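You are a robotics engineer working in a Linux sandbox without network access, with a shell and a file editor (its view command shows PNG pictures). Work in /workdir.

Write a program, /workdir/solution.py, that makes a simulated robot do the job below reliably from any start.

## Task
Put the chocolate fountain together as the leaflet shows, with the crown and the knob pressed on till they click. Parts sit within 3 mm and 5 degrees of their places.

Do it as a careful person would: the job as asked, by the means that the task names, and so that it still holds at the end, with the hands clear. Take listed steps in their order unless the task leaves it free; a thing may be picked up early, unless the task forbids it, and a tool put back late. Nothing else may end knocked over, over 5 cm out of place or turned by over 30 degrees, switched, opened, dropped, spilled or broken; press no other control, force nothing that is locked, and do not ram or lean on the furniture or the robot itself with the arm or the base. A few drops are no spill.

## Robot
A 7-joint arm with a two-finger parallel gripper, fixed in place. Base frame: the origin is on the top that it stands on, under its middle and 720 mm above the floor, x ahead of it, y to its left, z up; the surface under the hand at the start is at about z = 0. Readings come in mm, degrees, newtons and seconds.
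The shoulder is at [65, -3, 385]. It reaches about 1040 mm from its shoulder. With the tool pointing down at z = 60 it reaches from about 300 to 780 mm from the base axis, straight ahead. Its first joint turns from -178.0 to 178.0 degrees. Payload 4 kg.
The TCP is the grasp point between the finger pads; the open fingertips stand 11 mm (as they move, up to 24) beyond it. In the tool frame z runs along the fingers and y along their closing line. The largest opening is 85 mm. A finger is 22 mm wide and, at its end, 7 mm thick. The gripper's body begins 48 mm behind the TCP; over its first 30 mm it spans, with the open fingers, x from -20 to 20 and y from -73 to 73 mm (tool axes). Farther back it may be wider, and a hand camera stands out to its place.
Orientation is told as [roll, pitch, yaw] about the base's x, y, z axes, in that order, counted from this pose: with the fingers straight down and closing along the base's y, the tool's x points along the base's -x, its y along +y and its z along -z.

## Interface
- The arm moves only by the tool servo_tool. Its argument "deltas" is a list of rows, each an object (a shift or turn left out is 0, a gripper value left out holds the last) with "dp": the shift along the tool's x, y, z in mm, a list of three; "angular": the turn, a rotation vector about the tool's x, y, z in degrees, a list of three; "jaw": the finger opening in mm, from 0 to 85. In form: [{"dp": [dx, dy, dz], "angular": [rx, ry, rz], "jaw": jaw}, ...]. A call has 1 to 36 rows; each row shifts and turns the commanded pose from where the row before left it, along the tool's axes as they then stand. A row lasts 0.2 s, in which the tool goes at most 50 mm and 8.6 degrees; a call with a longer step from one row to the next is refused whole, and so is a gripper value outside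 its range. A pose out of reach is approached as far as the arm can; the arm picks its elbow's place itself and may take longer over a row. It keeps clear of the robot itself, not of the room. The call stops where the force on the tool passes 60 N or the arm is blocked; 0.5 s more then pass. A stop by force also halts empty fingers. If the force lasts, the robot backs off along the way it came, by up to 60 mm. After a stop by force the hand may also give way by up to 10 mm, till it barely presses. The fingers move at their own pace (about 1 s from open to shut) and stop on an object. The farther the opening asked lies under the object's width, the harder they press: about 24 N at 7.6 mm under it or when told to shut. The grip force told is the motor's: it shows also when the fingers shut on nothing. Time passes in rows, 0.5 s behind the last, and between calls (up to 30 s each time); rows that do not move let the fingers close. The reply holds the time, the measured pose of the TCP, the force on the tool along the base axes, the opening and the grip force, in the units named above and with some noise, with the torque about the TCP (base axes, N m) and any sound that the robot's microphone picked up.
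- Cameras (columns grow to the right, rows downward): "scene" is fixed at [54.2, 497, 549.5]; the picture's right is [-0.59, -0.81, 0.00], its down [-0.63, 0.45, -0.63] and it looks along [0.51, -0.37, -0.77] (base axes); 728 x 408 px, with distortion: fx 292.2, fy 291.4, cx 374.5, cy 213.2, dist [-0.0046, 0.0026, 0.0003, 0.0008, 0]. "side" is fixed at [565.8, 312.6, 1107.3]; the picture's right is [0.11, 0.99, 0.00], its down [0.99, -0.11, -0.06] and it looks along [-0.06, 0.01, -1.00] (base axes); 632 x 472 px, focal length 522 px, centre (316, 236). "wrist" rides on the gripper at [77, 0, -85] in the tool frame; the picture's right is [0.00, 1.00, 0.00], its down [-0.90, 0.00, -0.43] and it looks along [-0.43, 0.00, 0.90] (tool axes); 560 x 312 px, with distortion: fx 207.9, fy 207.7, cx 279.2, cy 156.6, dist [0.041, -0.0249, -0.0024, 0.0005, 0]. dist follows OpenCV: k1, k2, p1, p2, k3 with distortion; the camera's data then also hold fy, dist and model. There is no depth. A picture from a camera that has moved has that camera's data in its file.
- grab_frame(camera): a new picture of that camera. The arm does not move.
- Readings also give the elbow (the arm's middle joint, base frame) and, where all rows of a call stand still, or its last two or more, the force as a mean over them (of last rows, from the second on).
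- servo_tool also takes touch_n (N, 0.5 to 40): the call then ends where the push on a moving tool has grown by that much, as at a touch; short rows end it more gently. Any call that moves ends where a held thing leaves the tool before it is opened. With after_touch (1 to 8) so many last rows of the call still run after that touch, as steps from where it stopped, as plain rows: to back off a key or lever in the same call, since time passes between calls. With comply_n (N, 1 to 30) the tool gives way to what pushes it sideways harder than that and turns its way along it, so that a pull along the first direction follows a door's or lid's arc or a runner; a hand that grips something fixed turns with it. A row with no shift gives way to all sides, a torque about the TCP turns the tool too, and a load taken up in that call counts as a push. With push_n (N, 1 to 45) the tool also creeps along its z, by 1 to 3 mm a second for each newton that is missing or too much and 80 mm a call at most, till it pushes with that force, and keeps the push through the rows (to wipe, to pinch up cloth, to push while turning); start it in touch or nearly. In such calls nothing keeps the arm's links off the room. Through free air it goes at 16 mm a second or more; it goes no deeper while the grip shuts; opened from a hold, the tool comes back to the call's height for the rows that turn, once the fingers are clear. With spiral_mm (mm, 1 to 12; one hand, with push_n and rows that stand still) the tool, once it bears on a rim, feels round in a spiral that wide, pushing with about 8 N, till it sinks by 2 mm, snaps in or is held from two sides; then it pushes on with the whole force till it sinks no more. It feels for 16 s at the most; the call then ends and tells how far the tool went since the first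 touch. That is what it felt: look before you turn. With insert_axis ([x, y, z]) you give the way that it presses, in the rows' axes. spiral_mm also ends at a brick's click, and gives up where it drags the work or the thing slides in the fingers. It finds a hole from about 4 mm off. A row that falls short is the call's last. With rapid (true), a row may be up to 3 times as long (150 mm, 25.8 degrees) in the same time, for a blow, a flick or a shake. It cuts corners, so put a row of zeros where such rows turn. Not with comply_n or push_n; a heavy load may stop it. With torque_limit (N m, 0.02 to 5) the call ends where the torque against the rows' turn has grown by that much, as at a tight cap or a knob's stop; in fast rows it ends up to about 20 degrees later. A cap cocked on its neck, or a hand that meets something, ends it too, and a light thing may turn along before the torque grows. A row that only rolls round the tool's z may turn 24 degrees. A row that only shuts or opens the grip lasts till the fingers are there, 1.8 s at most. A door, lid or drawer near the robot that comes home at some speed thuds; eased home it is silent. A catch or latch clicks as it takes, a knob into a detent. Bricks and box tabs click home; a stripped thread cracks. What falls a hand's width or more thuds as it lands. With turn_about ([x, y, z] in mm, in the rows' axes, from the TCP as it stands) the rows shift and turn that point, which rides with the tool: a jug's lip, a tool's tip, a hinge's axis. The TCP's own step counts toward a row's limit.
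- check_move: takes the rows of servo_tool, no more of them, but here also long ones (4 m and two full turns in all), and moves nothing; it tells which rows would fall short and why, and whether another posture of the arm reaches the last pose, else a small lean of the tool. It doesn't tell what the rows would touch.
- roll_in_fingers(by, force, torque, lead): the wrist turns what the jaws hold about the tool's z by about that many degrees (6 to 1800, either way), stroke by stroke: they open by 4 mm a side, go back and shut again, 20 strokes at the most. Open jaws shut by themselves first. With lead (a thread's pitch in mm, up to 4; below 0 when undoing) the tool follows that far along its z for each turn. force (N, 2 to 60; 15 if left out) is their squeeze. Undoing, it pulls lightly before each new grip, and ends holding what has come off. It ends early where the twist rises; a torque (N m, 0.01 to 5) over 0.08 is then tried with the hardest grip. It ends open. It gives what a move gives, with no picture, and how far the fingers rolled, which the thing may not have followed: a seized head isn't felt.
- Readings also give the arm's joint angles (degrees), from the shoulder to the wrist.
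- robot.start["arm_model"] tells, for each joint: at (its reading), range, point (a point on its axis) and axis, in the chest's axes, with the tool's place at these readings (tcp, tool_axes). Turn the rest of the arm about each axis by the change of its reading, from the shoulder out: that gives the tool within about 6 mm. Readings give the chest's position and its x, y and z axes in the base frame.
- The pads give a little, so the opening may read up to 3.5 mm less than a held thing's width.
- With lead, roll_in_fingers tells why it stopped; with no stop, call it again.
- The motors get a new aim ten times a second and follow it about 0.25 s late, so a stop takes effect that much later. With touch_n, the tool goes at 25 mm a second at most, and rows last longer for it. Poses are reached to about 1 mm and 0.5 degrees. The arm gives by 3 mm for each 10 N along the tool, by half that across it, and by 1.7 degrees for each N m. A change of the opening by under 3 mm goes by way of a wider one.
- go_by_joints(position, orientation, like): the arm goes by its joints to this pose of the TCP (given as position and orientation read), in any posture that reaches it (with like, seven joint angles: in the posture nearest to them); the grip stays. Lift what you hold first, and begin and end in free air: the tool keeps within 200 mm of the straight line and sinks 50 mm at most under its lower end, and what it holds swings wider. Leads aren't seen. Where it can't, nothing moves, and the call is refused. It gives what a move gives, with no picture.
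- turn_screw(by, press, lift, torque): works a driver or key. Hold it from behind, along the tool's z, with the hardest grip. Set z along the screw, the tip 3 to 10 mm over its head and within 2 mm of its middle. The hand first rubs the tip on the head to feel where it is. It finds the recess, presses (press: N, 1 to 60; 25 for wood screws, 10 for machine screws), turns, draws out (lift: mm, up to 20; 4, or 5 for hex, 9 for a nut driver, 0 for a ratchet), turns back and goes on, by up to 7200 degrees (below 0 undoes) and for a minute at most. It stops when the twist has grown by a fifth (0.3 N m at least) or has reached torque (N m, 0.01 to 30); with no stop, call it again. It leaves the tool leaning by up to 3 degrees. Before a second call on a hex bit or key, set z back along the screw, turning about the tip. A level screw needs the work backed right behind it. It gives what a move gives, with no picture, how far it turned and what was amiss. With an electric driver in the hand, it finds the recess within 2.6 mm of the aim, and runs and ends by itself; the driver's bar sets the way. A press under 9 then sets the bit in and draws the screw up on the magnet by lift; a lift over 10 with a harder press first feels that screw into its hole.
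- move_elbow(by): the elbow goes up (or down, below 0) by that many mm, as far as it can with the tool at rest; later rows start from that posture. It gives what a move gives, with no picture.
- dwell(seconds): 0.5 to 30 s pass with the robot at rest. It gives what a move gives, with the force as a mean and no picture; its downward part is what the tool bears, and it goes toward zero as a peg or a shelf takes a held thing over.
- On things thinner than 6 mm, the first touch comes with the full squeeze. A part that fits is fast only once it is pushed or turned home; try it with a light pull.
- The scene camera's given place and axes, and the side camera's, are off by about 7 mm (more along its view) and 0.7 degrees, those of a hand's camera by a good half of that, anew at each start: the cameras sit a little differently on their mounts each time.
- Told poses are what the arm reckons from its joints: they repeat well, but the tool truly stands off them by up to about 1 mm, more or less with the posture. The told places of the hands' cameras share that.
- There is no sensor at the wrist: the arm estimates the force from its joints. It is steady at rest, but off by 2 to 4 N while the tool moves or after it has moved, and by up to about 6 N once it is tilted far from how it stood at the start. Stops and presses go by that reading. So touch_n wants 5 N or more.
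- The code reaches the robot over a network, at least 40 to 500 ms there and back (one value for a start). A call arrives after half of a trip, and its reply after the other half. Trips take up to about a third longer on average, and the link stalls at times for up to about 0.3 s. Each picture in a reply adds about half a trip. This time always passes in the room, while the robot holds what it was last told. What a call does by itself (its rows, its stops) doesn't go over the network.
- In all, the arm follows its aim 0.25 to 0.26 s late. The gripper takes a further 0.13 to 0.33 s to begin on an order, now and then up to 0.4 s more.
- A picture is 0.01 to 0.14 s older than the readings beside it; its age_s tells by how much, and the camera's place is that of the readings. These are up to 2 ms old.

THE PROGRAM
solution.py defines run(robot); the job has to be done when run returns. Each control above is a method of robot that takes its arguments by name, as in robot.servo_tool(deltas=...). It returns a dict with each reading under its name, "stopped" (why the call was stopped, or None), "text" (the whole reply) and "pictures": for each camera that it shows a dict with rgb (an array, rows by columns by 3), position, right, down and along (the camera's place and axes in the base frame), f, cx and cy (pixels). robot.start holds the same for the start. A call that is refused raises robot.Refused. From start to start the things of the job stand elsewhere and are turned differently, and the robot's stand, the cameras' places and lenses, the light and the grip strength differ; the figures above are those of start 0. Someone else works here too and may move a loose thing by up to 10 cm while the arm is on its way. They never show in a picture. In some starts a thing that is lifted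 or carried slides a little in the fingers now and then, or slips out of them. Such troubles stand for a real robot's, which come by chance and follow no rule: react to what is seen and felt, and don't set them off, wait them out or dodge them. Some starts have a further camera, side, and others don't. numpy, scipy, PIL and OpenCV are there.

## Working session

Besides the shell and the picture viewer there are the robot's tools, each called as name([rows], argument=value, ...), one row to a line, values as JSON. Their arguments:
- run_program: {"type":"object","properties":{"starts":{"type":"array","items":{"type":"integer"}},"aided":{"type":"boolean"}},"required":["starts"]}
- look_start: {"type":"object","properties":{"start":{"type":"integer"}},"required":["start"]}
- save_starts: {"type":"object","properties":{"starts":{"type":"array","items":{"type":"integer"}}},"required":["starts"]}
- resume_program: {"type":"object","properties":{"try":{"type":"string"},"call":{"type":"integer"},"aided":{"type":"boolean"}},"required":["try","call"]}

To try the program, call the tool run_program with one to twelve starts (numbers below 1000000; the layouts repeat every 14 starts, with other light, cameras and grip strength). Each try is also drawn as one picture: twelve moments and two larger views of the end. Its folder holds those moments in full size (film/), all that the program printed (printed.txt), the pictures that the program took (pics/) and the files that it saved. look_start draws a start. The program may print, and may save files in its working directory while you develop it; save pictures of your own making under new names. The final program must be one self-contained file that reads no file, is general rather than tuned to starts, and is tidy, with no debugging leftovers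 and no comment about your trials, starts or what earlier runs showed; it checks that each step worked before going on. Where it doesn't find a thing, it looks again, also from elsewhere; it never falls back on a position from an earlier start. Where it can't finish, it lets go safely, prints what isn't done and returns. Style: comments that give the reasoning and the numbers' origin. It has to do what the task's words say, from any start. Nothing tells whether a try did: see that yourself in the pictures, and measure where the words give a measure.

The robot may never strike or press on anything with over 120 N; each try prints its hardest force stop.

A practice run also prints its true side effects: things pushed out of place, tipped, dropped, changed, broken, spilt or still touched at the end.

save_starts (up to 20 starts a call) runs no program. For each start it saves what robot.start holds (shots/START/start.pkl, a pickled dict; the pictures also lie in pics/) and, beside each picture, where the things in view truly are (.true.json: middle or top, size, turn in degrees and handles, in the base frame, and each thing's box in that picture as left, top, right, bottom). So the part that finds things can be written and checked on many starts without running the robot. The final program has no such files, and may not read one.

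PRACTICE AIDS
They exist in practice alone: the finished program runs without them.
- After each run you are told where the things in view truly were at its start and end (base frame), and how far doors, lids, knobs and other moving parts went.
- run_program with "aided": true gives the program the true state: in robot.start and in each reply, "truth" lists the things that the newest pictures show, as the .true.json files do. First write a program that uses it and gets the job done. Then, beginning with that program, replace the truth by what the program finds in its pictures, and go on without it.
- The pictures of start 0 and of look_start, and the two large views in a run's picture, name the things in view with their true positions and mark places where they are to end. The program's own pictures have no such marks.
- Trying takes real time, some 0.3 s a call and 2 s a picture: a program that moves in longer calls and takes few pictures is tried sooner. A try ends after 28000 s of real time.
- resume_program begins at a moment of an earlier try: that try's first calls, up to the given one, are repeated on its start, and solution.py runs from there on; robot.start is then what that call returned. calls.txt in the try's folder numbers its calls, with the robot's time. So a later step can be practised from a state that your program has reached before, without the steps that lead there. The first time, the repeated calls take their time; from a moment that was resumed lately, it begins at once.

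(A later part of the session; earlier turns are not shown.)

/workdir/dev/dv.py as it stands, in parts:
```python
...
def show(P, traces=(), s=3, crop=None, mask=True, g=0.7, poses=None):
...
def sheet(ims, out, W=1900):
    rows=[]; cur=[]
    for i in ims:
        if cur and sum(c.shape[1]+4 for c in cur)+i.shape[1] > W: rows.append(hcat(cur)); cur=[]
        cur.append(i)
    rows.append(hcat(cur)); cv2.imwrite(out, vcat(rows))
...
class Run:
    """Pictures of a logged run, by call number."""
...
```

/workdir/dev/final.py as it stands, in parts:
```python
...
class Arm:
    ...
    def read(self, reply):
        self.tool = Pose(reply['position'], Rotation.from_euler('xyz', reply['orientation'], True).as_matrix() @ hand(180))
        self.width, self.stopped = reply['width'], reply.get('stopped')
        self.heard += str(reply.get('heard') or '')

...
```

run_program(starts=[60,61,62,63,64,65,66,67,68,69], aided=true)

```text
start 60: the program ran to its end; ended at 671 s after 350 calls; force stops 0; side effects: none; picture: runs/018_start60/film.png
truly, at the start (base frame, mm): chocolate fountain base middle [412.0, 363.0, 43.0], turned 61.0 degrees; fountain basin middle [361.0, 41.0, 27.0], turned 96.0 degrees; fountain auger middle [507.0, 34.0, 92.0], turned 96.0 degrees; fountain tower middle [515.0, -36.0, 92.0], turned 96.0 degrees; largest fountain tier middle [336.0, 582.0, 22.0], turned 88.0 degrees; large fountain tier middle [485.0, 705.0, 22.0], turned 88.0 degrees; small fountain tier middle [481.0, 567.0, 22.0], turned 88.0 degrees; smallest fountain tier middle [336.0, 722.0, 22.0], turned 88.0 degrees; fountain crown middle [501.0, 99.0, 21.0], turned 96.0 degrees; control knob middle [494.0, 166.0, 19.0], turned 96.0 degrees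; leaflet middle [107.0, 408.0, 133.0], turned 88.0 degrees; teal drying board middle [408.0, 640.0, 5.0], turned 88.0 degrees
truly, at the end (base frame, mm): chocolate fountain base middle [412.0, 363.0, 43.0], turned 61.0 degrees; fountain basin middle [384.0, 379.0, 78.0], turned 106.0 degrees; fountain auger middle [384.0, 379.0, 155.0], turned 61.0 degrees; fountain tower middle [384.0, 380.0, 147.0], turned -85.0 degrees; largest fountain tier middle [336.0, 582.0, 22.0], turned 88.0 degrees; large fountain tier middle [485.0, 705.0, 22.0], turned 88.0 degrees; small fountain tier middle [481.0, 567.0, 22.0], turned 88.0 degrees; smallest fountain tier middle [336.0, 722.0, 22.0], turned 88.0 degrees; fountain crown middle [384.0, 380.0, 233.0], turned 140.0 degrees; control knob middle [482.0, 324.0, 40.0], turned 105.0 degrees; blue drying board middle [406.0, 46.0, 12.0], turned 96.0 degrees; teal drying board middle [408.0, 640.0, 5.0], turned 88.0 degrees; leaflet middle [107.0, 408.0, 133.0], turned 88.0 degrees
['crown', 'knob', 'tower'] True
tower: laid down
look_for tower 104
tower: the tower had fallen over
look_for tower 144
crown: laid down
look_for crown 210
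look_for knob 262
knob: the arm fell short of its goal
look_for knob 304
b0 a-0 t1 | calls 350 sim 671

start 61: the program ran to its end; ended at 1581 s after 685 calls; force stops 0; side effects: cf auger on the floor; picture: runs/018_start61/film.png
truly, at the start (base frame, mm): chocolate fountain base middle [382.0, 399.0, 43.0], turned 70.0 degrees; fountain basin middle [370.0, 55.0, 27.0], turned 90.0 degrees; fountain auger middle [515.0, 33.0, 92.0], turned 90.0 degrees; fountain tower middle [515.0, -38.0, 92.0], turned 90.0 degrees; largest fountain tier middle [319.0, 602.0, 22.0], turned 90.0 degrees; large fountain tier middle [465.0, 730.0, 22.0], turned 90.0 degrees; small fountain tier middle [464.0, 592.0, 22.0], turned 90.0 degrees; smallest fountain tier middle [315.0, 742.0, 22.0], turned 90.0 degrees; fountain crown middle [515.0, 98.0, 21.0], turned 90.0 degrees; control knob middle [515.0, 165.0, 19.0], turned 90.0 degrees; blue drying board middle [415.0, 55.0, 12.0], turned 90.0 degrees
truly, at the end (base frame, mm): chocolate fountain base middle [382.0, 399.0, 43.0], turned 70.0 degrees; fountain basin middle [352.0, 411.0, 78.0], turned 107.0 degrees; fountain auger middle [768.0, 440.0, -708.0], turned -107.0 degrees; fountain tower middle [515.0, -38.0, 92.0], turned 90.0 degrees; largest fountain tier middle [319.0, 602.0, 22.0], turned 90.0 degrees; large fountain tier middle [465.0, 730.0, 22.0], turned 90.0 degrees; small fountain tier middle [464.0, 592.0, 22.0], turned 90.0 degrees; smallest fountain tier middle [315.0, 742.0, 22.0], turned 90.0 degrees; fountain crown middle [515.0, 98.0, 21.0], turned 90.0 degrees; control knob middle [517.0, 153.0, 19.0], turned 78.0 degrees; teal drying board middle [390.0, 662.0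, 5.0], turned 90.0 degrees
['auger', 'knob'] True
auger: laid down
look_for auger 77
auger: the auger is nowhere to be seen
look_for auger 168
auger: the auger is nowhere to be seen
look_for auger 259
auger: the auger is nowhere to be seen
look_for auger 338
auger: the auger is nowhere to be seen
look_for auger 429
auger: the auger is nowhere to be seen
look_for auger 528
auger: the auger is nowhere to be seen
look_for auger 615
auger: the auger is nowhere to be seen
FAILED the auger could not be fitted
b-0 | calls 685 sim 1580

start 62: the program ran to its end; ended at 427 s after 226 calls; force stops 0; side effects: cf auger is still touched; picture: runs/018_start62/film.png
truly, at the start (base frame, mm): chocolate fountain base middle [408.0, 402.0, 43.0], turned 76.0 degrees; fountain basin middle [366.0, 53.0, 27.0], turned 92.0 degrees; fountain auger middle [512.0, 36.0, 92.0], turned 92.0 degrees; fountain tower middle [514.0, -35.0, 92.0], turned 92.0 degrees; largest fountain tier middle [331.0, 617.0, 22.0], turned 87.0 degrees; large fountain tier middle [482.0, 738.0, 22.0], turned 87.0 degrees; small fountain tier middle [476.0, 601.0, 22.0], turned 87.0 degrees; smallest fountain tier middle [333.0, 757.0, 22.0], turned 87.0 degrees; fountain crown middle [510.0, 101.0, 21.0], turned 92.0 degrees; control knob middle [508.0, 168.0, 19.0], turned 92.0 degrees; leaflet middle [106.0, 443.0, 133.0], turned 96.0 degrees; teal drying board middle [404.0, 674.0, 5.0], turned 87.0 degrees
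truly, at the end (base frame, mm): chocolate fountain base middle [408.0, 402.0, 43.0], turned 76.0 degrees; fountain basin middle [377.0, 410.0, 78.0], turned 106.0 degrees; fountain auger middle [376.0, 410.0, 225.0], turned 25.0 degrees; fountain tower middle [514.0, -35.0, 92.0], turned 92.0 degrees; largest fountain tier middle [331.0, 617.0, 22.0], turned 87.0 degrees; large fountain tier middle [482.0, 738.0, 22.0], turned 87.0 degrees; small fountain tier middle [476.0, 601.0, 22.0], turned 87.0 degrees; smallest fountain tier middle [333.0, 757.0, 22.0], turned 87.0 degrees; fountain crown middle [510.0, 101.0, 21.0], turned 92.0 degrees; control knob middle [508.0, 168.0, 19.0], turned 92.0 degrees; leaflet middle [106.0, 443.0, 133.0], turned 96.0 degrees; teal drying board middle [404.0, 674.0, 5.0], turned 87.0 degrees; blue drying board middle [411.0, 55.0, 12.0], turned 92.0 degrees
['auger', 'knob'] True
basin: the basin slipped out of the fingers
look_for basin 45
auger: laid down
look_for auger 108
auger: the fountain is not where it was
auger: the fountain is not where it was
auger: the fountain is not where it was
auger: the fountain is not where it was
auger: the fountain is not where it was
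auger: the fountain is not where it was
auger: the fountain is not where it was
FAILED the auger could not be fitted
b0 | calls 226 sim 427

start 63: the program ran to its end; ended at 902 s after 504 calls; force stops 0; side effects: none; picture: runs/018_start63/film.png
truly, at the start (base frame, mm): chocolate fountain base middle [402.0, 346.0, 43.0], turned 120.0 degrees; fountain basin middle [360.0, 55.0, 27.0], turned 93.0 degrees; fountain auger middle [506.0, 40.0, 92.0], turned 93.0 degrees; fountain tower middle [509.0, -31.0, 92.0], turned 93.0 degrees; largest fountain tier middle [345.0, 575.0, 22.0], turned 91.0 degrees; large fountain tier middle [487.0, 705.0, 22.0], turned 91.0 degrees; small fountain tier middle [490.0, 567.0, 22.0], turned 91.0 degrees; smallest fountain tier middle [337.0, 715.0, 22.0], turned 91.0 degrees; fountain crown middle [503.0, 105.0, 21.0], turned 93.0 degrees; control knob middle [500.0, 172.0, 19.0], turned 93.0 degrees; leaflet middle [135.0, 481.0, 133.0], turned 87.0 degrees; teal drying board middle [414.0, 636.0, 5.0], turned 91.0 degrees
truly, at the end (base frame, mm): chocolate fountain base middle [402.0, 346.0, 43.0], turned 120.0 degrees; fountain basin middle [374.0, 330.0, 78.0], turned 163.0 degrees; fountain auger middle [361.0, 55.0, 21.0], turned 99.0 degrees; fountain tower middle [509.0, -31.0, 92.0], turned 93.0 degrees; largest fountain tier middle [345.0, 575.0, 22.0], turned 91.0 degrees; large fountain tier middle [487.0, 705.0, 22.0], turned 91.0 degrees; small fountain tier middle [490.0, 567.0, 22.0], turned 91.0 degrees; smallest fountain tier middle [337.0, 715.0, 22.0], turned 91.0 degrees; fountain crown middle [503.0, 105.0, 21.0], turned 93.0 degrees; control knob middle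 [500.0, 172.0, 19.0], turned 93.0 degrees; blue drying board middle [405.0, 58.0, 12.0], turned 93.0 degrees
['auger', 'knob'] True
auger: laid down
look_for auger 74
auger: the auger had fallen over
look_for auger 131
auger: the auger had fallen over
look_for auger 212
auger: the auger had fallen over
look_for auger 316
auger: the auger had fallen over
look_for auger 383
auger: the auger had fallen over
look_for auger 475
auger: the arm fell short of its goal
look_for auger 501
auger: the arm fell short of its goal
FAILED the auger could not be fitted
b0 | calls 504 sim 902

start 64: the program ran to its end; ended at 1191 s after 518 calls; force stops 0; side effects: none; picture: runs/018_start64/film.png
truly, at the start (base frame, mm): chocolate fountain base middle [424.0, 361.0, 43.0], turned 94.0 degrees; fountain basin middle [365.0, 53.0, 27.0], turned 90.0 degrees; fountain auger middle [510.0, 32.0, 92.0], turned 90.0 degrees; fountain tower middle [510.0, -39.0, 92.0], turned 90.0 degrees; largest fountain tier middle [335.0, 570.0, 22.0], turned 93.0 degrees; large fountain tier middle [474.0, 705.0, 22.0], turned 93.0 degrees; small fountain tier middle [481.0, 567.0, 22.0], turned 93.0 degrees; smallest fountain tier middle [324.0, 710.0, 22.0], turned 93.0 degrees; fountain crown middle [510.0, 97.0, 21.0], turned 90.0 degrees; control knob middle [510.0, 164.0, 19.0], turned 90.0 degrees; leaflet middle [109.0, 409.0, 133.0], turned 92.0 degrees
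truly, at the end (base frame, mm): chocolate fountain base middle [424.0, 361.0, 43.0], turned 94.0 degrees; fountain basin middle [392.0, 359.0, 78.0], turned 110.0 degrees; fountain auger middle [359.0, 48.0, 21.0], turned 130.0 degrees; fountain tower middle [510.0, -39.0, 92.0], turned 90.0 degrees; largest fountain tier middle [335.0, 570.0, 22.0], turned 93.0 degrees; large fountain tier middle [474.0, 705.0, 22.0], turned 93.0 degrees; small fountain tier middle [481.0, 567.0, 22.0], turned 93.0 degrees; smallest fountain tier middle [324.0, 710.0, 22.0], turned 93.0 degrees; fountain crown middle [510.0, 97.0, 21.0], turned 90.0 degrees; control knob middle [510.0, 164.0, 19.0], turned 90.0 degrees; blue drying board middle [410.0, 54.0, 12.0], turned 90.0 degrees; leaflet middle [109.0, 409.0, 133.0], turned 92.0 degrees
['auger', 'knob'] False
look_for basin 34
auger: laid down
look_for auger 96
auger: the auger had fallen over
look_for auger 148
auger: the auger had fallen over
look_for auger 205
auger: the auger had fallen over
look_for auger 261
auger: the auger had fallen over
look_for auger 355
auger: the auger had fallen over
look_for auger 410
auger: the auger had fallen over
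look_for auger 467
auger: the auger had fallen over
FAILED the auger could not be fitted
b-0 | calls 518 sim 1191

start 65: the program ran to its end; ended at 1028 s after 488 calls; force stops 0; side effects: none; picture: runs/018_start65/film.png
truly, at the start (base frame, mm): chocolate fountain base middle [383.0, 338.0, 43.0], turned 107.0 degrees; fountain basin middle [359.0, 54.0, 27.0], turned 93.0 degrees; fountain auger middle [505.0, 39.0, 92.0], turned 93.0 degrees; fountain tower middle [508.0, -32.0, 92.0], turned 93.0 degrees; largest fountain tier middle [341.0, 590.0, 22.0], turned 86.0 degrees; large fountain tier middle [495.0, 707.0, 22.0], turned 86.0 degrees; small fountain tier middle [485.0, 570.0, 22.0], turned 86.0 degrees; smallest fountain tier middle [346.0, 730.0, 22.0], turned 86.0 degrees; fountain crown middle [501.0, 104.0, 21.0], turned 93.0 degrees; control knob middle [498.0, 171.0, 19.0], turned 93.0 degrees; blue drying board middle [404.0, 56.0, 12.0], turned 93.0 degrees
truly, at the end (base frame, mm): chocolate fountain base middle [383.0, 338.0, 43.0], turned 107.0 degrees; fountain basin middle [353.0, 329.0, 78.0], turned 142.0 degrees; fountain auger middle [362.0, 55.0, 21.0], turned 99.0 degrees; fountain tower middle [508.0, -32.0, 92.0], turned 93.0 degrees; largest fountain tier middle [341.0, 590.0, 22.0], turned 86.0 degrees; large fountain tier middle [495.0, 707.0, 22.0], turned 86.0 degrees; small fountain tier middle [485.0, 570.0, 22.0], turned 86.0 degrees; smallest fountain tier middle [346.0, 730.0, 22.0], turned 86.0 degrees; fountain crown middle [501.0, 103.0, 21.0], turned 93.0 degrees; control knob middle [498.0, 171.0, 19.0], turned 93.0 degrees; leaflet middle [115.0, 388.0, 133.0], turned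 86.0 degrees
['auger', 'knob'] True
auger: laid down
look_for auger 76
look_for auger 116
look_for auger 156
look_for auger 196
look_for auger 236
look_for auger 288
auger: the auger could not be gripped
look_for auger 323
auger: the auger had fallen over
look_for auger 379
auger: the auger is out of reach
look_for auger 425
auger: the arm fell short of its goal
look_for auger 453
auger: the arm fell short of its goal
look_for auger 471
auger: the arm fell short of its goal
look_for auger 482
auger: the arm fell short of its goal
FAILED the auger could not be fitted
b-0 | calls 488 sim 1028

start 66: the program ran to its end; ended at 1004 s after 440 calls; force stops 0; side effects: none; picture: runs/018_start66/film.png
truly, at the start (base frame, mm): chocolate fountain base middle [442.0, 350.0, 43.0], turned 104.0 degrees; fountain basin middle [370.0, 54.0, 27.0], turned 91.0 degrees; fountain auger middle [515.0, 35.0, 92.0], turned 91.0 degrees; fountain tower middle [517.0, -36.0, 92.0], turned 91.0 degrees; largest fountain tier middle [343.0, 611.0, 22.0], turned 90.0 degrees; large fountain tier middle [489.0, 738.0, 22.0], turned 90.0 degrees; small fountain tier middle [488.0, 600.0, 22.0], turned 90.0 degrees; smallest fountain tier middle [339.0, 751.0, 22.0], turned 90.0 degrees; fountain crown middle [514.0, 100.0, 21.0], turned 91.0 degrees; control knob middle [513.0, 167.0, 19.0], turned 91.0 degrees; leaflet middle [117.0, 465.0, 133.0], turned 100.0 degrees; teal drying board middle [413.0, 671.0, 5.0], turned 90.0 degrees
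truly, at the end (base frame, mm): chocolate fountain base middle [442.0, 350.0, 43.0], turned 104.0 degrees; fountain basin middle [412.0, 341.0, 78.0], turned 140.0 degrees; fountain auger middle [372.0, 56.0, 21.0], turned 100.0 degrees; fountain tower middle [517.0, -36.0, 92.0], turned 91.0 degrees; largest fountain tier middle [343.0, 611.0, 22.0], turned 90.0 degrees; large fountain tier middle [489.0, 738.0, 22.0], turned 90.0 degrees; small fountain tier middle [488.0, 600.0, 22.0], turned 90.0 degrees; smallest fountain tier middle [339.0, 751.0, 22.0], turned 90.0 degrees; fountain crown middle [514.0, 100.0, 21.0], turned 91.0 degrees; control knob middle [513.0, 166.0, 19.0], turned 91.0 degrees; blue drying board middle [415.0, 55.0, 12.0], turned 91.0 degrees
['auger', 'knob'] True
auger: laid down
look_for auger 75
auger: the auger had fallen over
look_for auger 113
auger: the auger had fallen over
look_for auger 168
auger: the auger had fallen over
look_for auger 223
auger: the auger had fallen over
look_for auger 278
auger: the auger had fallen over
look_for auger 334
auger: the auger had fallen over
look_for auger 389
auger: the auger had fallen over
FAILED the auger could not be fitted
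b-1 | calls 440 sim 1004

start 67: the program ran to its end; ended at 1572 s after 733 calls; force stops 0; side effects: none; picture: runs/018_start67/film.png
truly, at the start (base frame, mm): chocolate fountain base middle [391.0, 375.0, 43.0], turned 87.0 degrees; fountain basin middle [355.0, 57.0, 27.0], turned 90.0 degrees; fountain auger middle [500.0, 36.0, 92.0], turned 90.0 degrees; fountain tower middle [501.0, -35.0, 92.0], turned 90.0 degrees; largest fountain tier middle [337.0, 551.0, 22.0], turned 96.0 degrees; large fountain tier middle [467.0, 694.0, 22.0], turned 96.0 degrees; small fountain tier middle [483.0, 557.0, 22.0], turned 96.0 degrees; smallest fountain tier middle [317.0, 689.0, 22.0], turned 96.0 degrees; fountain crown middle [499.0, 101.0, 21.0], turned 90.0 degrees; control knob middle [499.0, 168.0, 19.0], turned 90.0 degrees; blue drying board middle [400.0, 57.0, 12.0], turned 90.0 degrees; teal drying board middle [400.0, 618.0, 5.0], turned 96.0 degrees
truly, at the end (base frame, mm): chocolate fountain base middle [391.0, 375.0, 43.0], turned 87.0 degrees; fountain basin middle [359.0, 377.0, 78.0], turned 119.0 degrees; fountain auger middle [347.0, 235.0, 16.0], turned -154.0 degrees; fountain tower middle [501.0, -35.0, 92.0], turned 90.0 degrees; largest fountain tier middle [337.0, 551.0, 22.0], turned 96.0 degrees; large fountain tier middle [467.0, 694.0, 22.0], turned 96.0 degrees; small fountain tier middle [483.0, 557.0, 22.0], turned 96.0 degrees; smallest fountain tier middle [317.0, 689.0, 22.0], turned 96.0 degrees; fountain crown middle [499.0, 101.0, 21.0], turned 90.0 degrees; control knob middle [499.0, 168.0, 19.0], turned 90.0 degrees; blue drying board middle [400.0, 57.0, 12.0], turned 90.0 degrees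; leaflet middle [115.0, 456.0, 133.0], turned 96.0 degrees; teal drying board middle [400.0, 618.0, 5.0], turned 96.0 degrees
['auger', 'crown'] False
auger: laid down
look_for auger 75
auger: the auger could not be gripped
look_for auger 178
auger: the auger could not be gripped
look_for auger 272
auger: the auger could not be gripped
look_for auger 372
auger: the auger could not be gripped
look_for auger 465
auger: the auger could not be gripped
look_for auger 565
auger: the auger could not be gripped
look_for auger 653
auger: the auger could not be gripped
FAILED the auger could not be fitted
b-1 | calls 733 sim 1571

start 68: the program ran to its end; ended at 66 s after 36 calls; force stops 0; side effects: none; picture: runs/018_start68/film.png
truly, at the start (base frame, mm): chocolate fountain base middle [438.0, 380.0, 43.0], turned 59.0 degrees; fountain basin middle [359.0, 48.0, 27.0], turned 92.0 degrees; fountain auger middle [505.0, 31.0, 92.0], turned 92.0 degrees; fountain tower middle [507.0, -40.0, 92.0], turned 92.0 degrees; largest fountain tier middle [344.0, 597.0, 22.0], turned 87.0 degrees; large fountain tier middle [494.0, 718.0, 22.0], turned 87.0 degrees; small fountain tier middle [488.0, 580.0, 22.0], turned 87.0 degrees; smallest fountain tier middle [345.0, 737.0, 22.0], turned 87.0 degrees; fountain crown middle [502.0, 95.0, 21.0], turned 92.0 degrees; control knob middle [500.0, 162.0, 19.0], turned 92.0 degrees; leaflet middle [126.0, 382.0, 133.0], turned 91.0 degrees
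truly, at the end (base frame, mm): chocolate fountain base middle [438.0, 380.0, 43.0], turned 59.0 degrees; fountain basin middle [359.0, 48.0, 27.0], turned 92.0 degrees; fountain auger middle [505.0, 31.0, 92.0], turned 92.0 degrees; fountain tower middle [507.0, -40.0, 92.0], turned 92.0 degrees; largest fountain tier middle [344.0, 597.0, 22.0], turned 87.0 degrees; large fountain tier middle [494.0, 718.0, 22.0], turned 87.0 degrees; small fountain tier middle [488.0, 580.0, 22.0], turned 87.0 degrees; smallest fountain tier middle [345.0, 737.0, 22.0], turned 87.0 degrees; fountain crown middle [502.0, 95.0, 21.0], turned 92.0 degrees; control knob middle [500.0, 162.0, 19.0], turned 92.0 degrees; teal drying board middle [416.0, 653.0, 5.0], turned 87.0 degrees; leaflet middle [126.0, 382.0, 133.0], turned 91.0 degrees
look_for smallest tier 12
call last):
  File "solution.py", line 1431, in run
    try: _run(_Rob(robot))
         ~~~~^^^^^^^^^^^^^
  File "solution.py", line 1354, in run
    Job(robot).run()
    ~~~~~~~~~~~~~~^^
  File "solution.py", line 1461, in _practice
    s.survey(); s.inspect_fountain()
    ~~~~~~~~^^
  File "solution.py", line 1020, in survey
    self.look_for(name)
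    ~~~~~~~~~~~~~^^^^^^
  File "solution.py", line 1387, in g
    r = f(self, *a, **k)
  File "solution.py", line 1075, in look_for
    raise Trouble(f'the {name} is nowhere to be seen')
<run_path>.Trouble: the smallest tier is nowhere to be seen

 | calls 36 sim 65

start 69: the program ran to its end; ended at 581 s after 269 calls; force stops 0; side effects: none; picture: runs/018_start69/film.png
truly, at the start (base frame, mm): chocolate fountain base middle [384.0, 335.0, 43.0], turned 87.0 degrees; fountain basin middle [361.0, 36.0, 27.0], turned 97.0 degrees; fountain auger middle [507.0, 32.0, 92.0], turned 97.0 degrees; fountain tower middle [516.0, -38.0, 92.0], turned 97.0 degrees; largest fountain tier middle [330.0, 600.0, 22.0], turned 94.0 degrees; large fountain tier middle [467.0, 736.0, 22.0], turned 94.0 degrees; small fountain tier middle [476.0, 599.0, 22.0], turned 94.0 degrees; smallest fountain tier middle [316.0, 739.0, 22.0], turned 94.0 degrees; fountain crown middle [499.0, 97.0, 21.0], turned 97.0 degrees; control knob middle [490.0, 163.0, 19.0], turned 97.0 degrees; leaflet middle [128.0, 437.0, 133.0], turned 92.0 degrees; blue drying board middle [405.0, 42.0, 12.0], turned 97.0 degrees; teal drying board middle [396.0, 664.0, 5.0], turned 94.0 degrees
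truly, at the end (base frame, mm): chocolate fountain base middle [384.0, 335.0, 43.0], turned 87.0 degrees; fountain basin middle [353.0, 336.0, 78.0], turned 128.0 degrees; fountain auger middle [364.0, 36.0, 21.0], turned 100.0 degrees; fountain tower middle [516.0, -38.0, 92.0], turned 97.0 degrees; largest fountain tier middle [330.0, 600.0, 22.0], turned 94.0 degrees; large fountain tier middle [467.0, 736.0, 22.0], turned 94.0 degrees; small fountain tier middle [476.0, 599.0, 22.0], turned 94.0 degrees; smallest fountain tier middle [316.0, 739.0, 22.0], turned 94.0 degrees; fountain crown middle [499.0, 97.0, 21.0], turned 97.0 degrees; control knob middle [490.0, 163.0, 19.0], turned 97.0 degrees; blue drying board middle [405.0, 42.0, 12.0], turned 97.0 degrees
['auger', 'crown'] True
auger: laid down
look_for auger 77
auger: the auger had fallen over
look_for auger 115
auger: the auger had fallen over
look_for auger 168
look_for auger 208
auger: the arm fell short of its goal
look_for auger 242
auger: the arm fell short of its goal
look_for auger 250
auger: the arm fell short of its goal
look_for auger 258
auger: the arm fell short of its goal
look_for auger 266
auger: the arm fell short of its goal
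FAILED the auger could not be fitted
b-0 | calls 269 sim 581
```

```bash
cd /workdir && grep -vE 'step\[' runs/018_start68/log.txt | cut -c1-190 | head -70; cat > /tmp/a.py <<'E'
import sys; sys.path.insert(0,'/workdir/dev')
from dv import *
r=Run('018_start68'); ns=list(r.by)[:4]
sheet([show(r[n],s=2,mask=False) for n in ns[:2]],'/workdir/v/a.png',2300)
E
python3 /tmp/a.py
```

```text
  #4 LOOK
  #6 LOOK
  #8 LOOK
  #10 LOOK
  #12 LOOK
MOUNT [-0.91 0.06 -3.07 -0.24 0.38 -0.00]
      fit basin [10, 12] q0.56 n377 sh1.00 [358.3 49.0 7.9] tilt[0.2 0.4] d[-2.7 -2.0 -0.1] TRUE[359.0 48.0] z[9.0, 45.0] yaw2.0 tilt0
      fit basin [10, 12] q0.55 n377 sh1.00 [358.4 49.3 7.9] tilt[0.0 0.0] d[-2.6 -1.7 -0.1] TRUE[359.0 48.0] z[9.0, 45.0] yaw2.0 tilt0
      fit basin [10, 12] q0.40 n376 sh1.00 [357.1 47.6 -0.4] tilt[0.0 0.0] d[-3.9 -3.4 0.3] TRUE[359.0 48.0] z[9.0, 45.0] yaw2.0 tilt0
      fit largest tier [4, 6] q0.68 n404 sh1.00 [341.6 597.1 5.2] tilt[2.4 0.1] d[-1.4 -1.9 -2.8] TRUE[344.0 597.0] z[9.0, 34.0] yaw-3.0 tilt0
      fit largest tier [4, 6] q0.67 n406 sh1.00 [341.7 597.5 7.7] tilt[0.0 0.0] d[-1.3 -1.5 -0.3] TRUE[344.0 597.0] z[9.0, 34.0] yaw-3.0 tilt0
      fit largest tier [4, 6] q0.56 n397 sh1.00 [340.2 596.3 0.2] tilt[0.0 0.0] d[-2.8 -2.7 0.9] TRUE[344.0 597.0] z[9.0, 34.0] yaw-3.0 tilt0
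      fit large tier [6, 4] q0.63 n320 sh1.00 [494.1 720.1 4.9] tilt[-1.4 -0.2] d[-0.9 1.1 -3.1] TRUE[494.0 718.0] z[9.0, 34.0] yaw-3.0 tilt0
      fit large tier [6, 4] q0.60 n315 sh1.00 [493.3 719.4 7.7] tilt[0.0 0.0] d[-1.7 0.4 -0.3] TRUE[494.0 718.0] z[9.0, 34.0] yaw-3.0 tilt0
      fit large tier [6, 4] q0.56 n309 sh1.00 [495.4 721.2 -0.3] tilt[0.0 0.0] d[0.4 2.2 0.4] TRUE[494.0 718.0] z[9.0, 34.0] yaw-3.0 tilt0
      fit small tier [6, 4] q0.49 n275 sh1.00 [485.1 582.3 9.8] tilt[3.3 -1.0] d[-3.9 -0.7 1.8] TRUE[488.0 580.0] z[9.0, 34.0] yaw-3.0 tilt0
      fit small tier [6, 4] q0.46 n294 sh1.00 [485.0 582.0 8.0] tilt[0.0 0.0] d[-4.0 -1.0 -0.0] TRUE[488.0 580.0] z[9.0, 34.0] yaw-3.0 tilt0
      fit small tier [6, 4] q0.42 n286 sh1.00 [486.8 580.3 -0.6] tilt[0.0 0.0] d[-2.2 -2.7 0.1] TRUE[488.0 580.0] z[9.0, 34.0] yaw-3.0 tilt0
      fit base [8, 12] q0.42 n333 sh1.00 [409.7 397.9 -0.7] tilt[0.0 0.0] d[-1.3 -3.1 -0.0] yaw-0.9 TRUE[410.6 396.5] z[0.0, 85.0] yaw-31.0 tilt0
      fit base [8, 12] q0.63 n332 sh1.00 [410.0 397.9 -0.5] tilt[0.0 0.0] d[0.3 -0.1 0.2] yaw-30.3 TRUE[410.6 396.5] z[0.0, 85.0] yaw-31.0 tilt0
      fit tower [12, 10] q0.40 n256 sh1.00 [507.1 -38.3 7.0] tilt[-0.2 -0.3] d[0.1 -1.3 -1.0] TRUE[507.0 -40.0] z[9.0, 174.0] yaw2.0 tilt0
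      fit tower [12, 10] q0.41 n254 sh1.00 [506.7 -38.5 8.0] tilt[0.0 0.0] d[-0.3 -1.5 -0.0] TRUE[507.0 -40.0] z[9.0, 174.0] yaw2.0 tilt0
      fit tower [12, 10] q0.28 n247 sh1.00 [506.0 -41.7 -0.5] tilt[0.0 0.0] d[-1.0 -4.7 0.2] TRUE[507.0 -40.0] z[9.0, 174.0] yaw2.0 tilt0
      fit smallest tier [6, 4] q0.30 n230 sh1.00 [339.0 739.3 9.6] tilt[3.8 2.7] d[-6.0 0.3 1.6] TRUE[345.0 737.0] z[9.0, 34.0] yaw-3.0 tilt0
      fit smallest tier [6, 4] q0.30 n234 sh1.00 [339.4 738.5 8.0] tilt[0.0 0.0] d[-5.6 -0.5 0.0] TRUE[345.0 737.0] z[9.0, 34.0] yaw-3.0 tilt0
      fit smallest tier [6, 4] q0.29 n228 sh1.00 [339.3 740.1 -0.7] tilt[0.0 0.0] d[-5.7 1.1 0.0] TRUE[345.0 737.0] z[9.0, 34.0] yaw-3.0 tilt0
      fit smallest tier [10, 12] q0.27 n233 sh1.00 [507.7 98.1 7.1] tilt[1.5 0.7] d[-1.3 3.1 -0.9] TRUE[345.0 737.0] z[9.0, 34.0] yaw-3.0 tilt0
      fit smallest tier [10, 12] q0.27 n234 sh1.00 [507.9 98.6 8.0] tilt[0.0 0.0] d[-1.1 3.6 -0.0] TRUE[345.0 737.0] z[9.0, 34.0] yaw-3.0 tilt0
      fit smallest tier [10, 12] q0.23 n228 sh1.00 [508.0 98.2 -0.6] tilt[0.0 0.0] d[-1.0 3.2 0.1] TRUE[345.0 737.0] z[9.0, 34.0] yaw-3.0 tilt0
      fit smallest tier [10, 12] q0.24 n236 sh1.00 [495.9 92.3 11.3] tilt[0.1 1.6] d[-3.1 1.3 3.3] TRUE[345.0 737.0] z[9.0, 34.0] yaw-3.0 tilt0
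      fit smallest tier [10, 12] q0.24 n233 sh1.00 [496.5 92.2 8.0] tilt[0.0 0.0] d[-2.5 1.2 0.0] TRUE[345.0 737.0] z[9.0, 34.0] yaw-3.0 tilt0
      fit smallest tier [10, 12] q0.24 n227 sh1.00 [498.5 92.6 -0.7] tilt[0.0 0.0] d[-0.5 1.6 0.0] TRUE[345.0 737.0] z[9.0, 34.0] yaw-3.0 tilt0
      fit smallest tier [10, 12] q0.20 n245 sh1.00 [505.3 160.3 6.4] tilt[-1.0 1.4] d[-1.7 -0.7 -1.6] TRUE[345.0 737.0] z[9.0, 34.0] yaw-3.0 tilt0
      fit smallest tier [10, 12] q0.20 n246 sh1.00 [505.1 160.4 8.0] tilt[0.0 0.0] d[-1.9 -0.6 -0.0] TRUE[345.0 737.0] z[9.0, 34.0] yaw-3.0 tilt0
      fit smallest tier [10, 12] q0.19 n239 sh1.00 [506.4 160.7 -0.7] tilt[0.0 0.0] d[-0.6 -0.3 0.0] TRUE[345.0 737.0] z[9.0, 34.0] yaw-3.0 tilt0
      fit smallest tier [10] q0.20 n73 sh1.00 [337.4 -113.1 7.5] tilt[-1.0 0.1] d[0.4 -0.1 -0.5] TRUE[345.0 737.0] z[9.0, 34.0] yaw-3.0 tilt0
      fit smallest tier [10] q0.19 n73 sh1.00 [337.3 -112.7 8.0] tilt[0.0 0.0] d[0.3 0.3 -0.0] TRUE[345.0 737.0] z[9.0, 34.0] yaw-3.0 tilt0
      fit smallest tier [10] q0.18 n73 sh1.00 [335.5 -116.3 -0.6] tilt[0.0 0.0] d[-1.5 -3.3 0.1] TRUE[345.0 737.0] z[9.0, 34.0] yaw-3.0 tilt0
LOOK_FOR smallest tier
  #14 LOOK
  #16 LOOK
  #18 LOOK
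  #20 LOOK
  #22 LOOK
  #24 LOOK
      fit smallest tier [24, 22] q0.33 n219 sh1.00 [342.8 737.3 7.2] tilt[-0.3 1.6] d[-2.2 -3.7 -0.8] TRUE[345.0 737.0] z[9.0, 34.0] yaw-3.0 tilt0
      fit smallest tier [24, 22] q0.33 n223 sh1.00 [342.2 737.2 8.0] tilt[0.0 0.0] d[-2.8 -3.8 0.0] TRUE[345.0 737.0] z[9.0, 34.0] yaw-3.0 tilt0
      fit smallest tier [24, 22] q0.30 n216 sh1.00 [340.8 739.7 -0.7] tilt[0.0 0.0] d[-4.2 -1.3 0.0] TRUE[345.0 737.0] z[9.0, 34.0] yaw-3.0 tilt0
      fit smallest tier [14, 16] q0.28 n252 sh1.00 [507.7 97.8 10.8] tilt[0.8 0.6] d[-1.3 2.8 2.8] TRUE[345.0 737.0] z[9.0, 34.0] yaw-3.0 tilt0
      fit smallest tier [14, 16] q0.26 n252 sh1.00 [507.8 98.4 8.1] tilt[0.0 0.0] d[-1.2 3.4 0.1] TRUE[345.0 737.0] z[9.0, 34.0] yaw-3.0 tilt0
      fit smallest tier [14, 16] q0.24 n246 sh1.00 [508.4 92.1 -0.7] tilt[0.0 0.0] d[-0.6 -2.9 0.0] TRUE[345.0 737.0] z[9.0, 34.0] yaw-3.0 tilt0
      fit smallest tier [14, 16] q0.30 n251 sh1.00 [497.2 96.3 6.8] tilt[-2.2 1.2] d[0.2 -0.7 -1.2] TRUE[345.0 737.0] z[9.0, 34.0] yaw-3.0 tilt0
      fit smallest tier [14, 16] q0.29 n252 sh1.00 [497.1 95.9 8.0] tilt[0.0 0.0] d[0.1 -1.1 -0.0] TRUE[345.0 737.0] z[9.0, 34.0] yaw-3.0 tilt0
      fit smallest tier [14, 16] q0.23 n246 sh1.00 [497.7 94.3 -0.6] tilt[0.0 0.0] d[0.7 -2.7 0.1] TRUE[345.0 737.0] z[9.0, 34.0] yaw-3.0 tilt0
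      fit smallest tier [16, 14] q0.19 n241 sh1.00 [505.1 160.1 7.5] tilt[-0.4 -1.3] d[-1.9 -2.9 -0.5] TRUE[345.0 737.0] z[9.0, 34.0] yaw-3.0 tilt0
      fit smallest tier [16, 14] q0.19 n240 sh1.00 [505.1 160.6 8.0] tilt[0.0 0.0] d[-1.9 -2.4 0.0] TRUE[345.0 737.0] z[9.0, 34.0] yaw-3.0 tilt0
      fit smallest tier [16, 14] q0.18 n235 sh1.00 [505.2 164.6 -0.6] tilt[0.0 0.0] d[-1.8 1.6 0.1] TRUE[345.0 737.0] z[9.0, 34.0] yaw-3.0 tilt0
      fit smallest tier [18, 20] q0.17 n233 sh1.00 [510.5 353.8 10.0] tilt[0.0 0.5] d[-0.5 2.8 2.0] TRUE[345.0 737.0] z[9.0, 34.0] yaw-3.0 tilt0
      fit smallest tier [18, 20] q0.16 n232 sh1.00 [512.1 349.8 8.0] tilt[0.0 0.0] d[1.1 -1.2 -0.0] TRUE[345.0 737.0] z[9.0, 34.0] yaw-3.0 tilt0
      fit smallest tier [18, 20] q0.17 n216 sh0.97 [509.0 355.0 -0.7] tilt[0.0 0.0] d[-2.0 4.0 0.0] TRUE[345.0 737.0] z[9.0, 34.0] yaw-3.0 tilt0
PICKED smallest tier False None  TRUE[345.0 737.0] z[9.0, 34.0] yaw-3.0 tilt0
  #26 LOOK
  #28 LOOK
  #30 LOOK
  #32 LOOK
  #34 LOOK
  #36 LOOK
      fit smallest tier [36, 34] q0.33 n222 sh1.00 [341.0 736.4 6.9] tilt[2.4 2.8] d[-4.0 -2.6 -1.1] TRUE[345.0 737.0] z[9.0, 34.0] yaw-3.0 tilt0
      fit smallest tier [36, 34] q0.26 n223 sh1.00 [347.4 740.3 8.0] tilt[0.0 0.0] d[2.4 1.3 0.0] TRUE[345.0 737.0] z[9.0, 34.0] yaw-3.0 tilt0
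      fit smallest tier [36, 34] q0.30 n218 sh1.00 [341.2 737.2 -0.8] tilt[0.0 0.0] d[-3.8 -1.8 -0.1] TRUE[345.0 737.0] z[9.0, 34.0] yaw-3.0 tilt0
```

View /workdir/v/a.png

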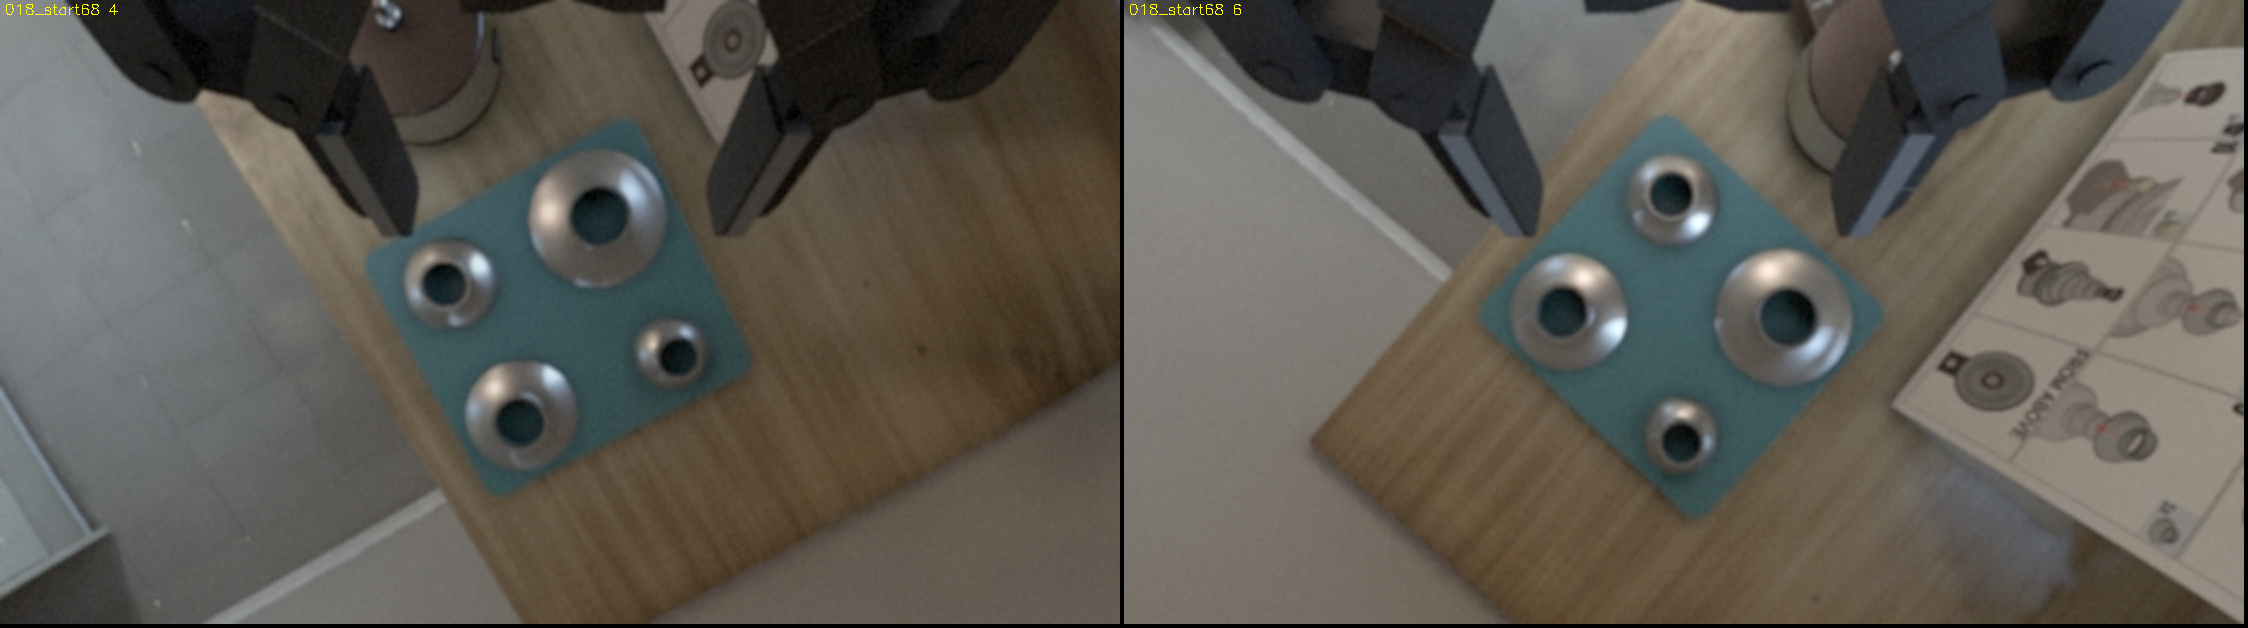

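```bash
cd /workdir && cat > /tmp/a.py <<'E'
import sys; sys.path.insert(0,'/workdir/dev')
from dv import *
import re
def blur_of(rgb):
    g=(rgb.astype(np.float32).mean(2))
    def grad(s):
        b=cv2.GaussianBlur(g,(0,0),s); return np.hypot(cv2.Sobel(b,-1,1,0),cv2.Sobel(b,-1,0,1))
    a,b=grad(0.6),grad(2.0)
    m=(b>np.percentile(b,97))&(a>=cv2.dilate(a,np.ones((3,3)))*0.92)
    r=np.percentile(a[m]/b[m],60)
    # a/b = sqrt((s2+4)/(s2+.36))
    return np.sqrt(max((4-.36*r*r)/(r*r-1),0))
def noise(rgb):
    g=rgb.astype(np.float32).mean(2); h=g-cv2.GaussianBlur(g,(0,0),1); return np.median(abs(h))*1.48/np.median(g)*100
seen={}
for d in sorted(glob.glob('/workdir/runs/01[2-9]_start*')):
    s=int(d.split('start')[1])
    if not os.path.exists(d+'/log.txt'): continue
    fs=sorted(glob.glob(d+'/pics/*_wrist.png'))[1:4]
    if not fs: continue
    ims=[cv2.imread(f) for f in fs]
    L=open(d+'/log.txt').read().split('MOUNT')
    q={}
    if len(L)>1:
        for m in re.finditer(r'fit ([a-z ]+) \[[\d, ]+\] q([\d.]+)',L[1].split('LOOK_FOR')[0]): q[m[1]]=max(q.get(m[1],0),float(m[2]))
    seen[s]=(np.mean([blur_of(i) for i in ims]),np.mean([noise(i) for i in ims]),np.median(ims[0]),q,os.path.basename(d))
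for s,(b,n,l,q,d) in sorted(seen.items(),key=lambda x:-x[1][0]):
    print(d,f'blur {b:.2f} noise {n:.1f} level {l:.0f}',' '.join(f'{k[:2]}{v:.2f}' for k,v in q.items()))
E
python3 /tmp/a.py
```

```text
017_start40 blur 1.17 noise 1.3 level 73 ba0.63 la0.65 la0.60 sm0.51 ba0.63 to0.46 sm0.46 cr0.53 kn0.53 au0.54
018_start68 blur 1.16 noise 1.6 level 51 ba0.56 la0.68 la0.63 sm0.49 ba0.63 to0.41 sm0.30
015_start36 blur 1.13 noise 2.2 level 68 ba0.55 la0.64 la0.65 sm0.38 ba0.64 to0.43 sm0.32
014_start14 blur 1.13 noise 1.9 level 79 ba0.53 la0.56 la0.51 sm0.56 ba0.67 to0.45 sm0.47 cr0.50 kn0.59 au0.56
012_start6 blur 1.09 noise 1.1 level 71 ba0.64 la0.62 la0.57 sm0.51 ba0.63 to0.44 sm0.46 cr0.51 kn0.64 au0.62
018_start65 blur 1.05 noise 1.7 level 68 ba0.73 la0.58 la0.59 sm0.53 ba0.71 to0.48 sm0.54 cr0.52 kn0.60 au0.63
018_start67 blur 1.04 noise 1.1 level 77 ba0.72 la0.67 la0.63 sm0.54 ba0.69 to0.50 sm0.53 cr0.54 kn0.63 au0.61
013_start22 blur 1.04 noise 1.9 level 64 ba0.71 la0.64 la0.63 sm0.51 ba0.67 to0.47 sm0.55 cr0.52 kn0.63 au0.61
012_start4 blur 1.02 noise 2.7 level 66 ba0.73 la0.59 la0.48 sm0.49 ba0.63 to0.53 sm0.47 cr0.52 kn0.68 au0.58
012_start7 blur 1.00 noise 1.4 level 86 ba0.64 la0.66 la0.66 sm0.56 ba0.71 to0.49 sm0.37 cr0.55 kn0.71 au0.59
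018_start60 blur 0.99 noise 1.4 level 93 ba0.78 la0.70 la0.69 sm0.59 ba0.73 to0.53 sm0.53 cr0.58 kn0.66 au0.62
017_start50 blur 0.97 noise 2.6 level 67 ba0.58 la0.60 la0.56 sm0.59 ba0.68 to0.48 sm0.48 cr0.52 kn0.60 au0.46
016_start48 blur 0.95 noise 1.1 level 84 ba0.74 la0.72 la0.67 sm0.49 ba0.68 to0.52 sm0.51 cr0.53 kn0.57 au0.52
016_start38 blur 0.95 noise 1.4 level 78 ba0.76 la0.73 la0.68 sm0.53 ba0.69 to0.54 sm0.56 cr0.56 kn0.59 au0.57
012_start1 blur 0.93 noise 2.4 level 71 ba0.72 la0.68 la0.55 sm0.62 ba0.71 to0.49 sm0.57 cr0.55 kn0.67 au0.64
017_start52 blur 0.91 noise 1.9 level 69 ba0.76 la0.74 la0.67 sm0.55 ba0.70 to0.59 sm0.47 cr0.58 kn0.63 au0.58
016_start35 blur 0.90 noise 2.3 level 75 ba0.72 la0.68 la0.67 sm0.55 ba0.75 to0.52 sm0.52 cr0.54 kn0.66 au0.64
016_start46 blur 0.89 noise 1.2 level 60 ba0.77 la0.69 la0.58 sm0.62 ba0.74 to0.54 sm0.68 cr0.54 kn0.64 au0.58
012_start15 blur 0.89 noise 1.5 level 69 ba0.74 la0.75 la0.69 sm0.49 ba0.76 to0.57 sm0.45 cr0.56 kn0.72 au0.64
015_start13 blur 0.88 noise 1.1 level 70 ba0.66 la0.77 la0.63 sm0.38 ba0.69 to0.51 sm0.49 cr0.55 kn0.60 au0.55
017_start57 blur 0.87 noise 1.0 level 83 ba0.70 la0.81 la0.77 sm0.42 ba0.70 to0.48 sm0.49 cr0.51 kn0.70 au0.57
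013_start26 blur 0.87 noise 1.2 level 62 ba0.75 la0.69 la0.61 sm0.64 ba0.77 to0.54 sm0.57 cr0.55 kn0.71 au0.58
015_start33 blur 0.87 noise 2.8 level 64 ba0.81 la0.72 la0.64 sm0.53 ba0.74 to0.59 sm0.52 cr0.55 kn0.65 au0.59
016_start49 blur 0.87 noise 1.0 level 86 ba0.72 la0.74 la0.72 sm0.57 ba0.76 to0.58 sm0.46 cr0.59 kn0.64 au0.54
017_start58 blur 0.87 noise 1.0 level 81 ba0.65 la0.76 la0.70 sm0.51 ba0.68 to0.52 sm0.42 cr0.56 kn0.64 au0.63
018_start69 blur 0.86 noise 1.0 level 74 ba0.75 la0.77 la0.64 sm0.56 ba0.71 to0.61 sm0.49 cr0.57 kn0.62 au0.55
015_start34 blur 0.85 noise 1.4 level 69 ba0.79 la0.74 la0.67 sm0.66 ba0.77 to0.62 sm0.52 cr0.60 kn0.74 au0.63
018_start64 blur 0.85 noise 1.0 level 99 ba0.64 la0.69 la0.71 sm0.63 ba0.73 to0.56 sm0.50 cr0.60 kn0.71 au0.68
016_start47 blur 0.85 noise 1.0 level 100 ba0.63 la0.80 la0.77 sm0.46 ba0.69 to0.44 sm0.44 cr0.55 kn0.65 au0.46
018_start61 blur 0.85 noise 2.6 level 57 ba0.63 la0.75 la0.72 sm0.57 ba0.74 to0.55 sm0.48 cr0.61 kn0.74 au0.62
012_start9 blur 0.85 noise 2.0 level 70 ba0.63 la0.77 la0.71 sm0.52 ba0.68 to0.53 sm0.42 cr0.53 kn0.72 au0.64
015_start39 blur 0.84 noise 1.0 level 72 ba0.83 la0.70 la0.71 sm0.58 ba0.72 to0.54 sm0.59 cr0.52 kn0.67 au0.65
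017_start56 blur 0.84 noise 1.5 level 60 ba0.70 la0.79 la0.73 sm0.51 ba0.62 to0.51 sm0.49 cr0.53 kn0.68 au0.58
015_start5 blur 0.84 noise 1.2 level 68 ba0.83 la0.76 la0.72 sm0.57 ba0.77 to0.61 sm0.60 cr0.59 kn0.63 au0.63
012_start12 blur 0.84 noise 1.8 level 82 ba0.77 la0.69 la0.65 sm0.60 ba0.75 to0.53 sm0.61 cr0.54 kn0.72 au0.64
013_start20 blur 0.84 noise 2.3 level 68 ba0.66 la0.74 la0.68 sm0.51 ba0.69 to0.46 sm0.47 cr0.53 kn0.66 au0.61
013_start27 blur 0.83 noise 1.0 level 62 ba0.66 la0.77 la0.69 sm0.52 ba0.71 to0.56 sm0.38 cr0.53 kn0.72 au0.56
012_start10 blur 0.83 noise 1.5 level 103 ba0.79 la0.76 la0.74 sm0.54 ba0.73 to0.57 sm0.57 cr0.59 kn0.76 au0.63
018_start66 blur 0.82 noise 1.1 level 67 ba0.85 la0.79 la0.73 sm0.58 ba0.72 to0.63 sm0.59 cr0.58 kn0.73 au0.63
015_start37 blur 0.82 noise 2.4 level 58 ba0.66 la0.78 la0.66 sm0.57 ba0.72 to0.52 sm0.44 cr0.55 kn0.70 au0.70
017_start53 blur 0.82 noise 2.0 level 72 ba0.87 la0.74 la0.70 sm0.61 ba0.71 to0.61 sm0.61 cr0.58 kn0.67 au0.62
018_start63 blur 0.82 noise 1.6 level 76 ba0.82 la0.73 la0.65 sm0.59 ba0.76 to0.57 sm0.65 cr0.53 kn0.65 au0.66
016_start41 blur 0.81 noise 1.4 level 74 ba0.75 la0.79 la0.74 sm0.56 ba0.66 to0.53 sm0.52 cr0.52 kn0.65 au0.55
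017_start54 blur 0.80 noise 1.7 level 71 ba0.65 la0.78 la0.74 sm0.58 ba0.73 to0.54 sm0.46 cr0.57 kn0.72 au0.61
017_start51 blur 0.80 noise 1.5 level 74 ba0.84 la0.74 la0.73 sm0.61 ba0.77 to0.58 sm0.64 cr0.57 kn0.73 au0.58
013_start25 blur 0.79 noise 1.7 level 50 ba0.69 la0.75 la0.80 sm0.51 ba0.67 to0.48 sm0.49 cr0.56 kn0.78 au0.59
014_start2 blur 0.79 noise 2.1 level 67 ba0.60 la0.68 la0.62 sm0.72 ba0.76 to0.50 sm0.54 cr0.56 kn0.66 au0.62
018_start62 blur 0.78 noise 1.6 level 90 ba0.72 la0.77 la0.73 sm0.60 ba0.78 to0.56 sm0.51 cr0.61 kn0.74 au0.66
013_start31 blur 0.77 noise 1.1 level 64 ba0.83 la0.77 la0.77 sm0.56 ba0.73 to0.59 sm0.60 cr0.60 kn0.73 au0.63
015_start32 blur 0.75 noise 1.0 level 72 ba0.80 la0.74 la0.72 sm0.64 ba0.77 to0.60 sm0.66 cr0.58 kn0.69 au0.57
013_start28 blur 0.75 noise 1.9 level 63 ba0.79 la0.75 la0.75 sm0.55 ba0.70 to0.58 sm0.61 cr0.59 kn0.74 au0.63
017_start55 blur 0.74 noise 1.8 level 80 ba0.72 la0.78 la0.64 sm0.49 ba0.64 to0.53 sm0.49 cr0.55 kn0.71 au0.60
016_start43 blur 0.74 noise 2.4 level 65 ba0.79 la0.76 la0.70 sm0.62 ba0.79 to0.59 sm0.48 cr0.62 kn0.70 au0.55
017_start42 blur 0.73 noise 2.3 level 47 ba0.71 la0.79 la0.75 sm0.48 ba0.71 to0.59 sm0.51 cr0.58 kn0.71 au0.63
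016_start45 blur 0.73 noise 0.9 level 91 ba0.83 la0.75 la0.68 sm0.65 ba0.74 to0.62 sm0.70 cr0.57 kn0.70 au0.55
013_start23 blur 0.72 noise 2.2 level 64 ba0.84 la0.75 la0.70 sm0.64 ba0.79 to0.66 sm0.60 cr0.60 kn0.78 au0.69
013_start30 blur 0.71 noise 1.3 level 54 ba0.64 la0.80 la0.76 sm0.65 ba0.79 to0.58 sm0.55 cr0.62 kn0.85 au0.65
013_start29 blur 0.71 noise 2.4 level 80 ba0.87 la0.79 la0.69 sm0.59 ba0.77 to0.68 sm0.54 cr0.63 kn0.81 au0.60
013_start24 blur 0.70 noise 1.4 level 73 ba0.84 la0.81 la0.68 sm0.59 ba0.76 to0.65 sm0.52 cr0.60 kn0.79 au0.56
013_start21 blur 0.70 noise 1.9 level 79 ba0.70 la0.78 la0.75 sm0.68 ba0.74 to0.55 sm0.51 cr0.62 kn0.84 au0.70
017_start44 blur 0.65 noise 1.5 level 71 ba0.86 la0.80 la0.75 sm0.62 ba0.74 to0.64 sm0.66 cr0.61 kn0.72 au0.59
```

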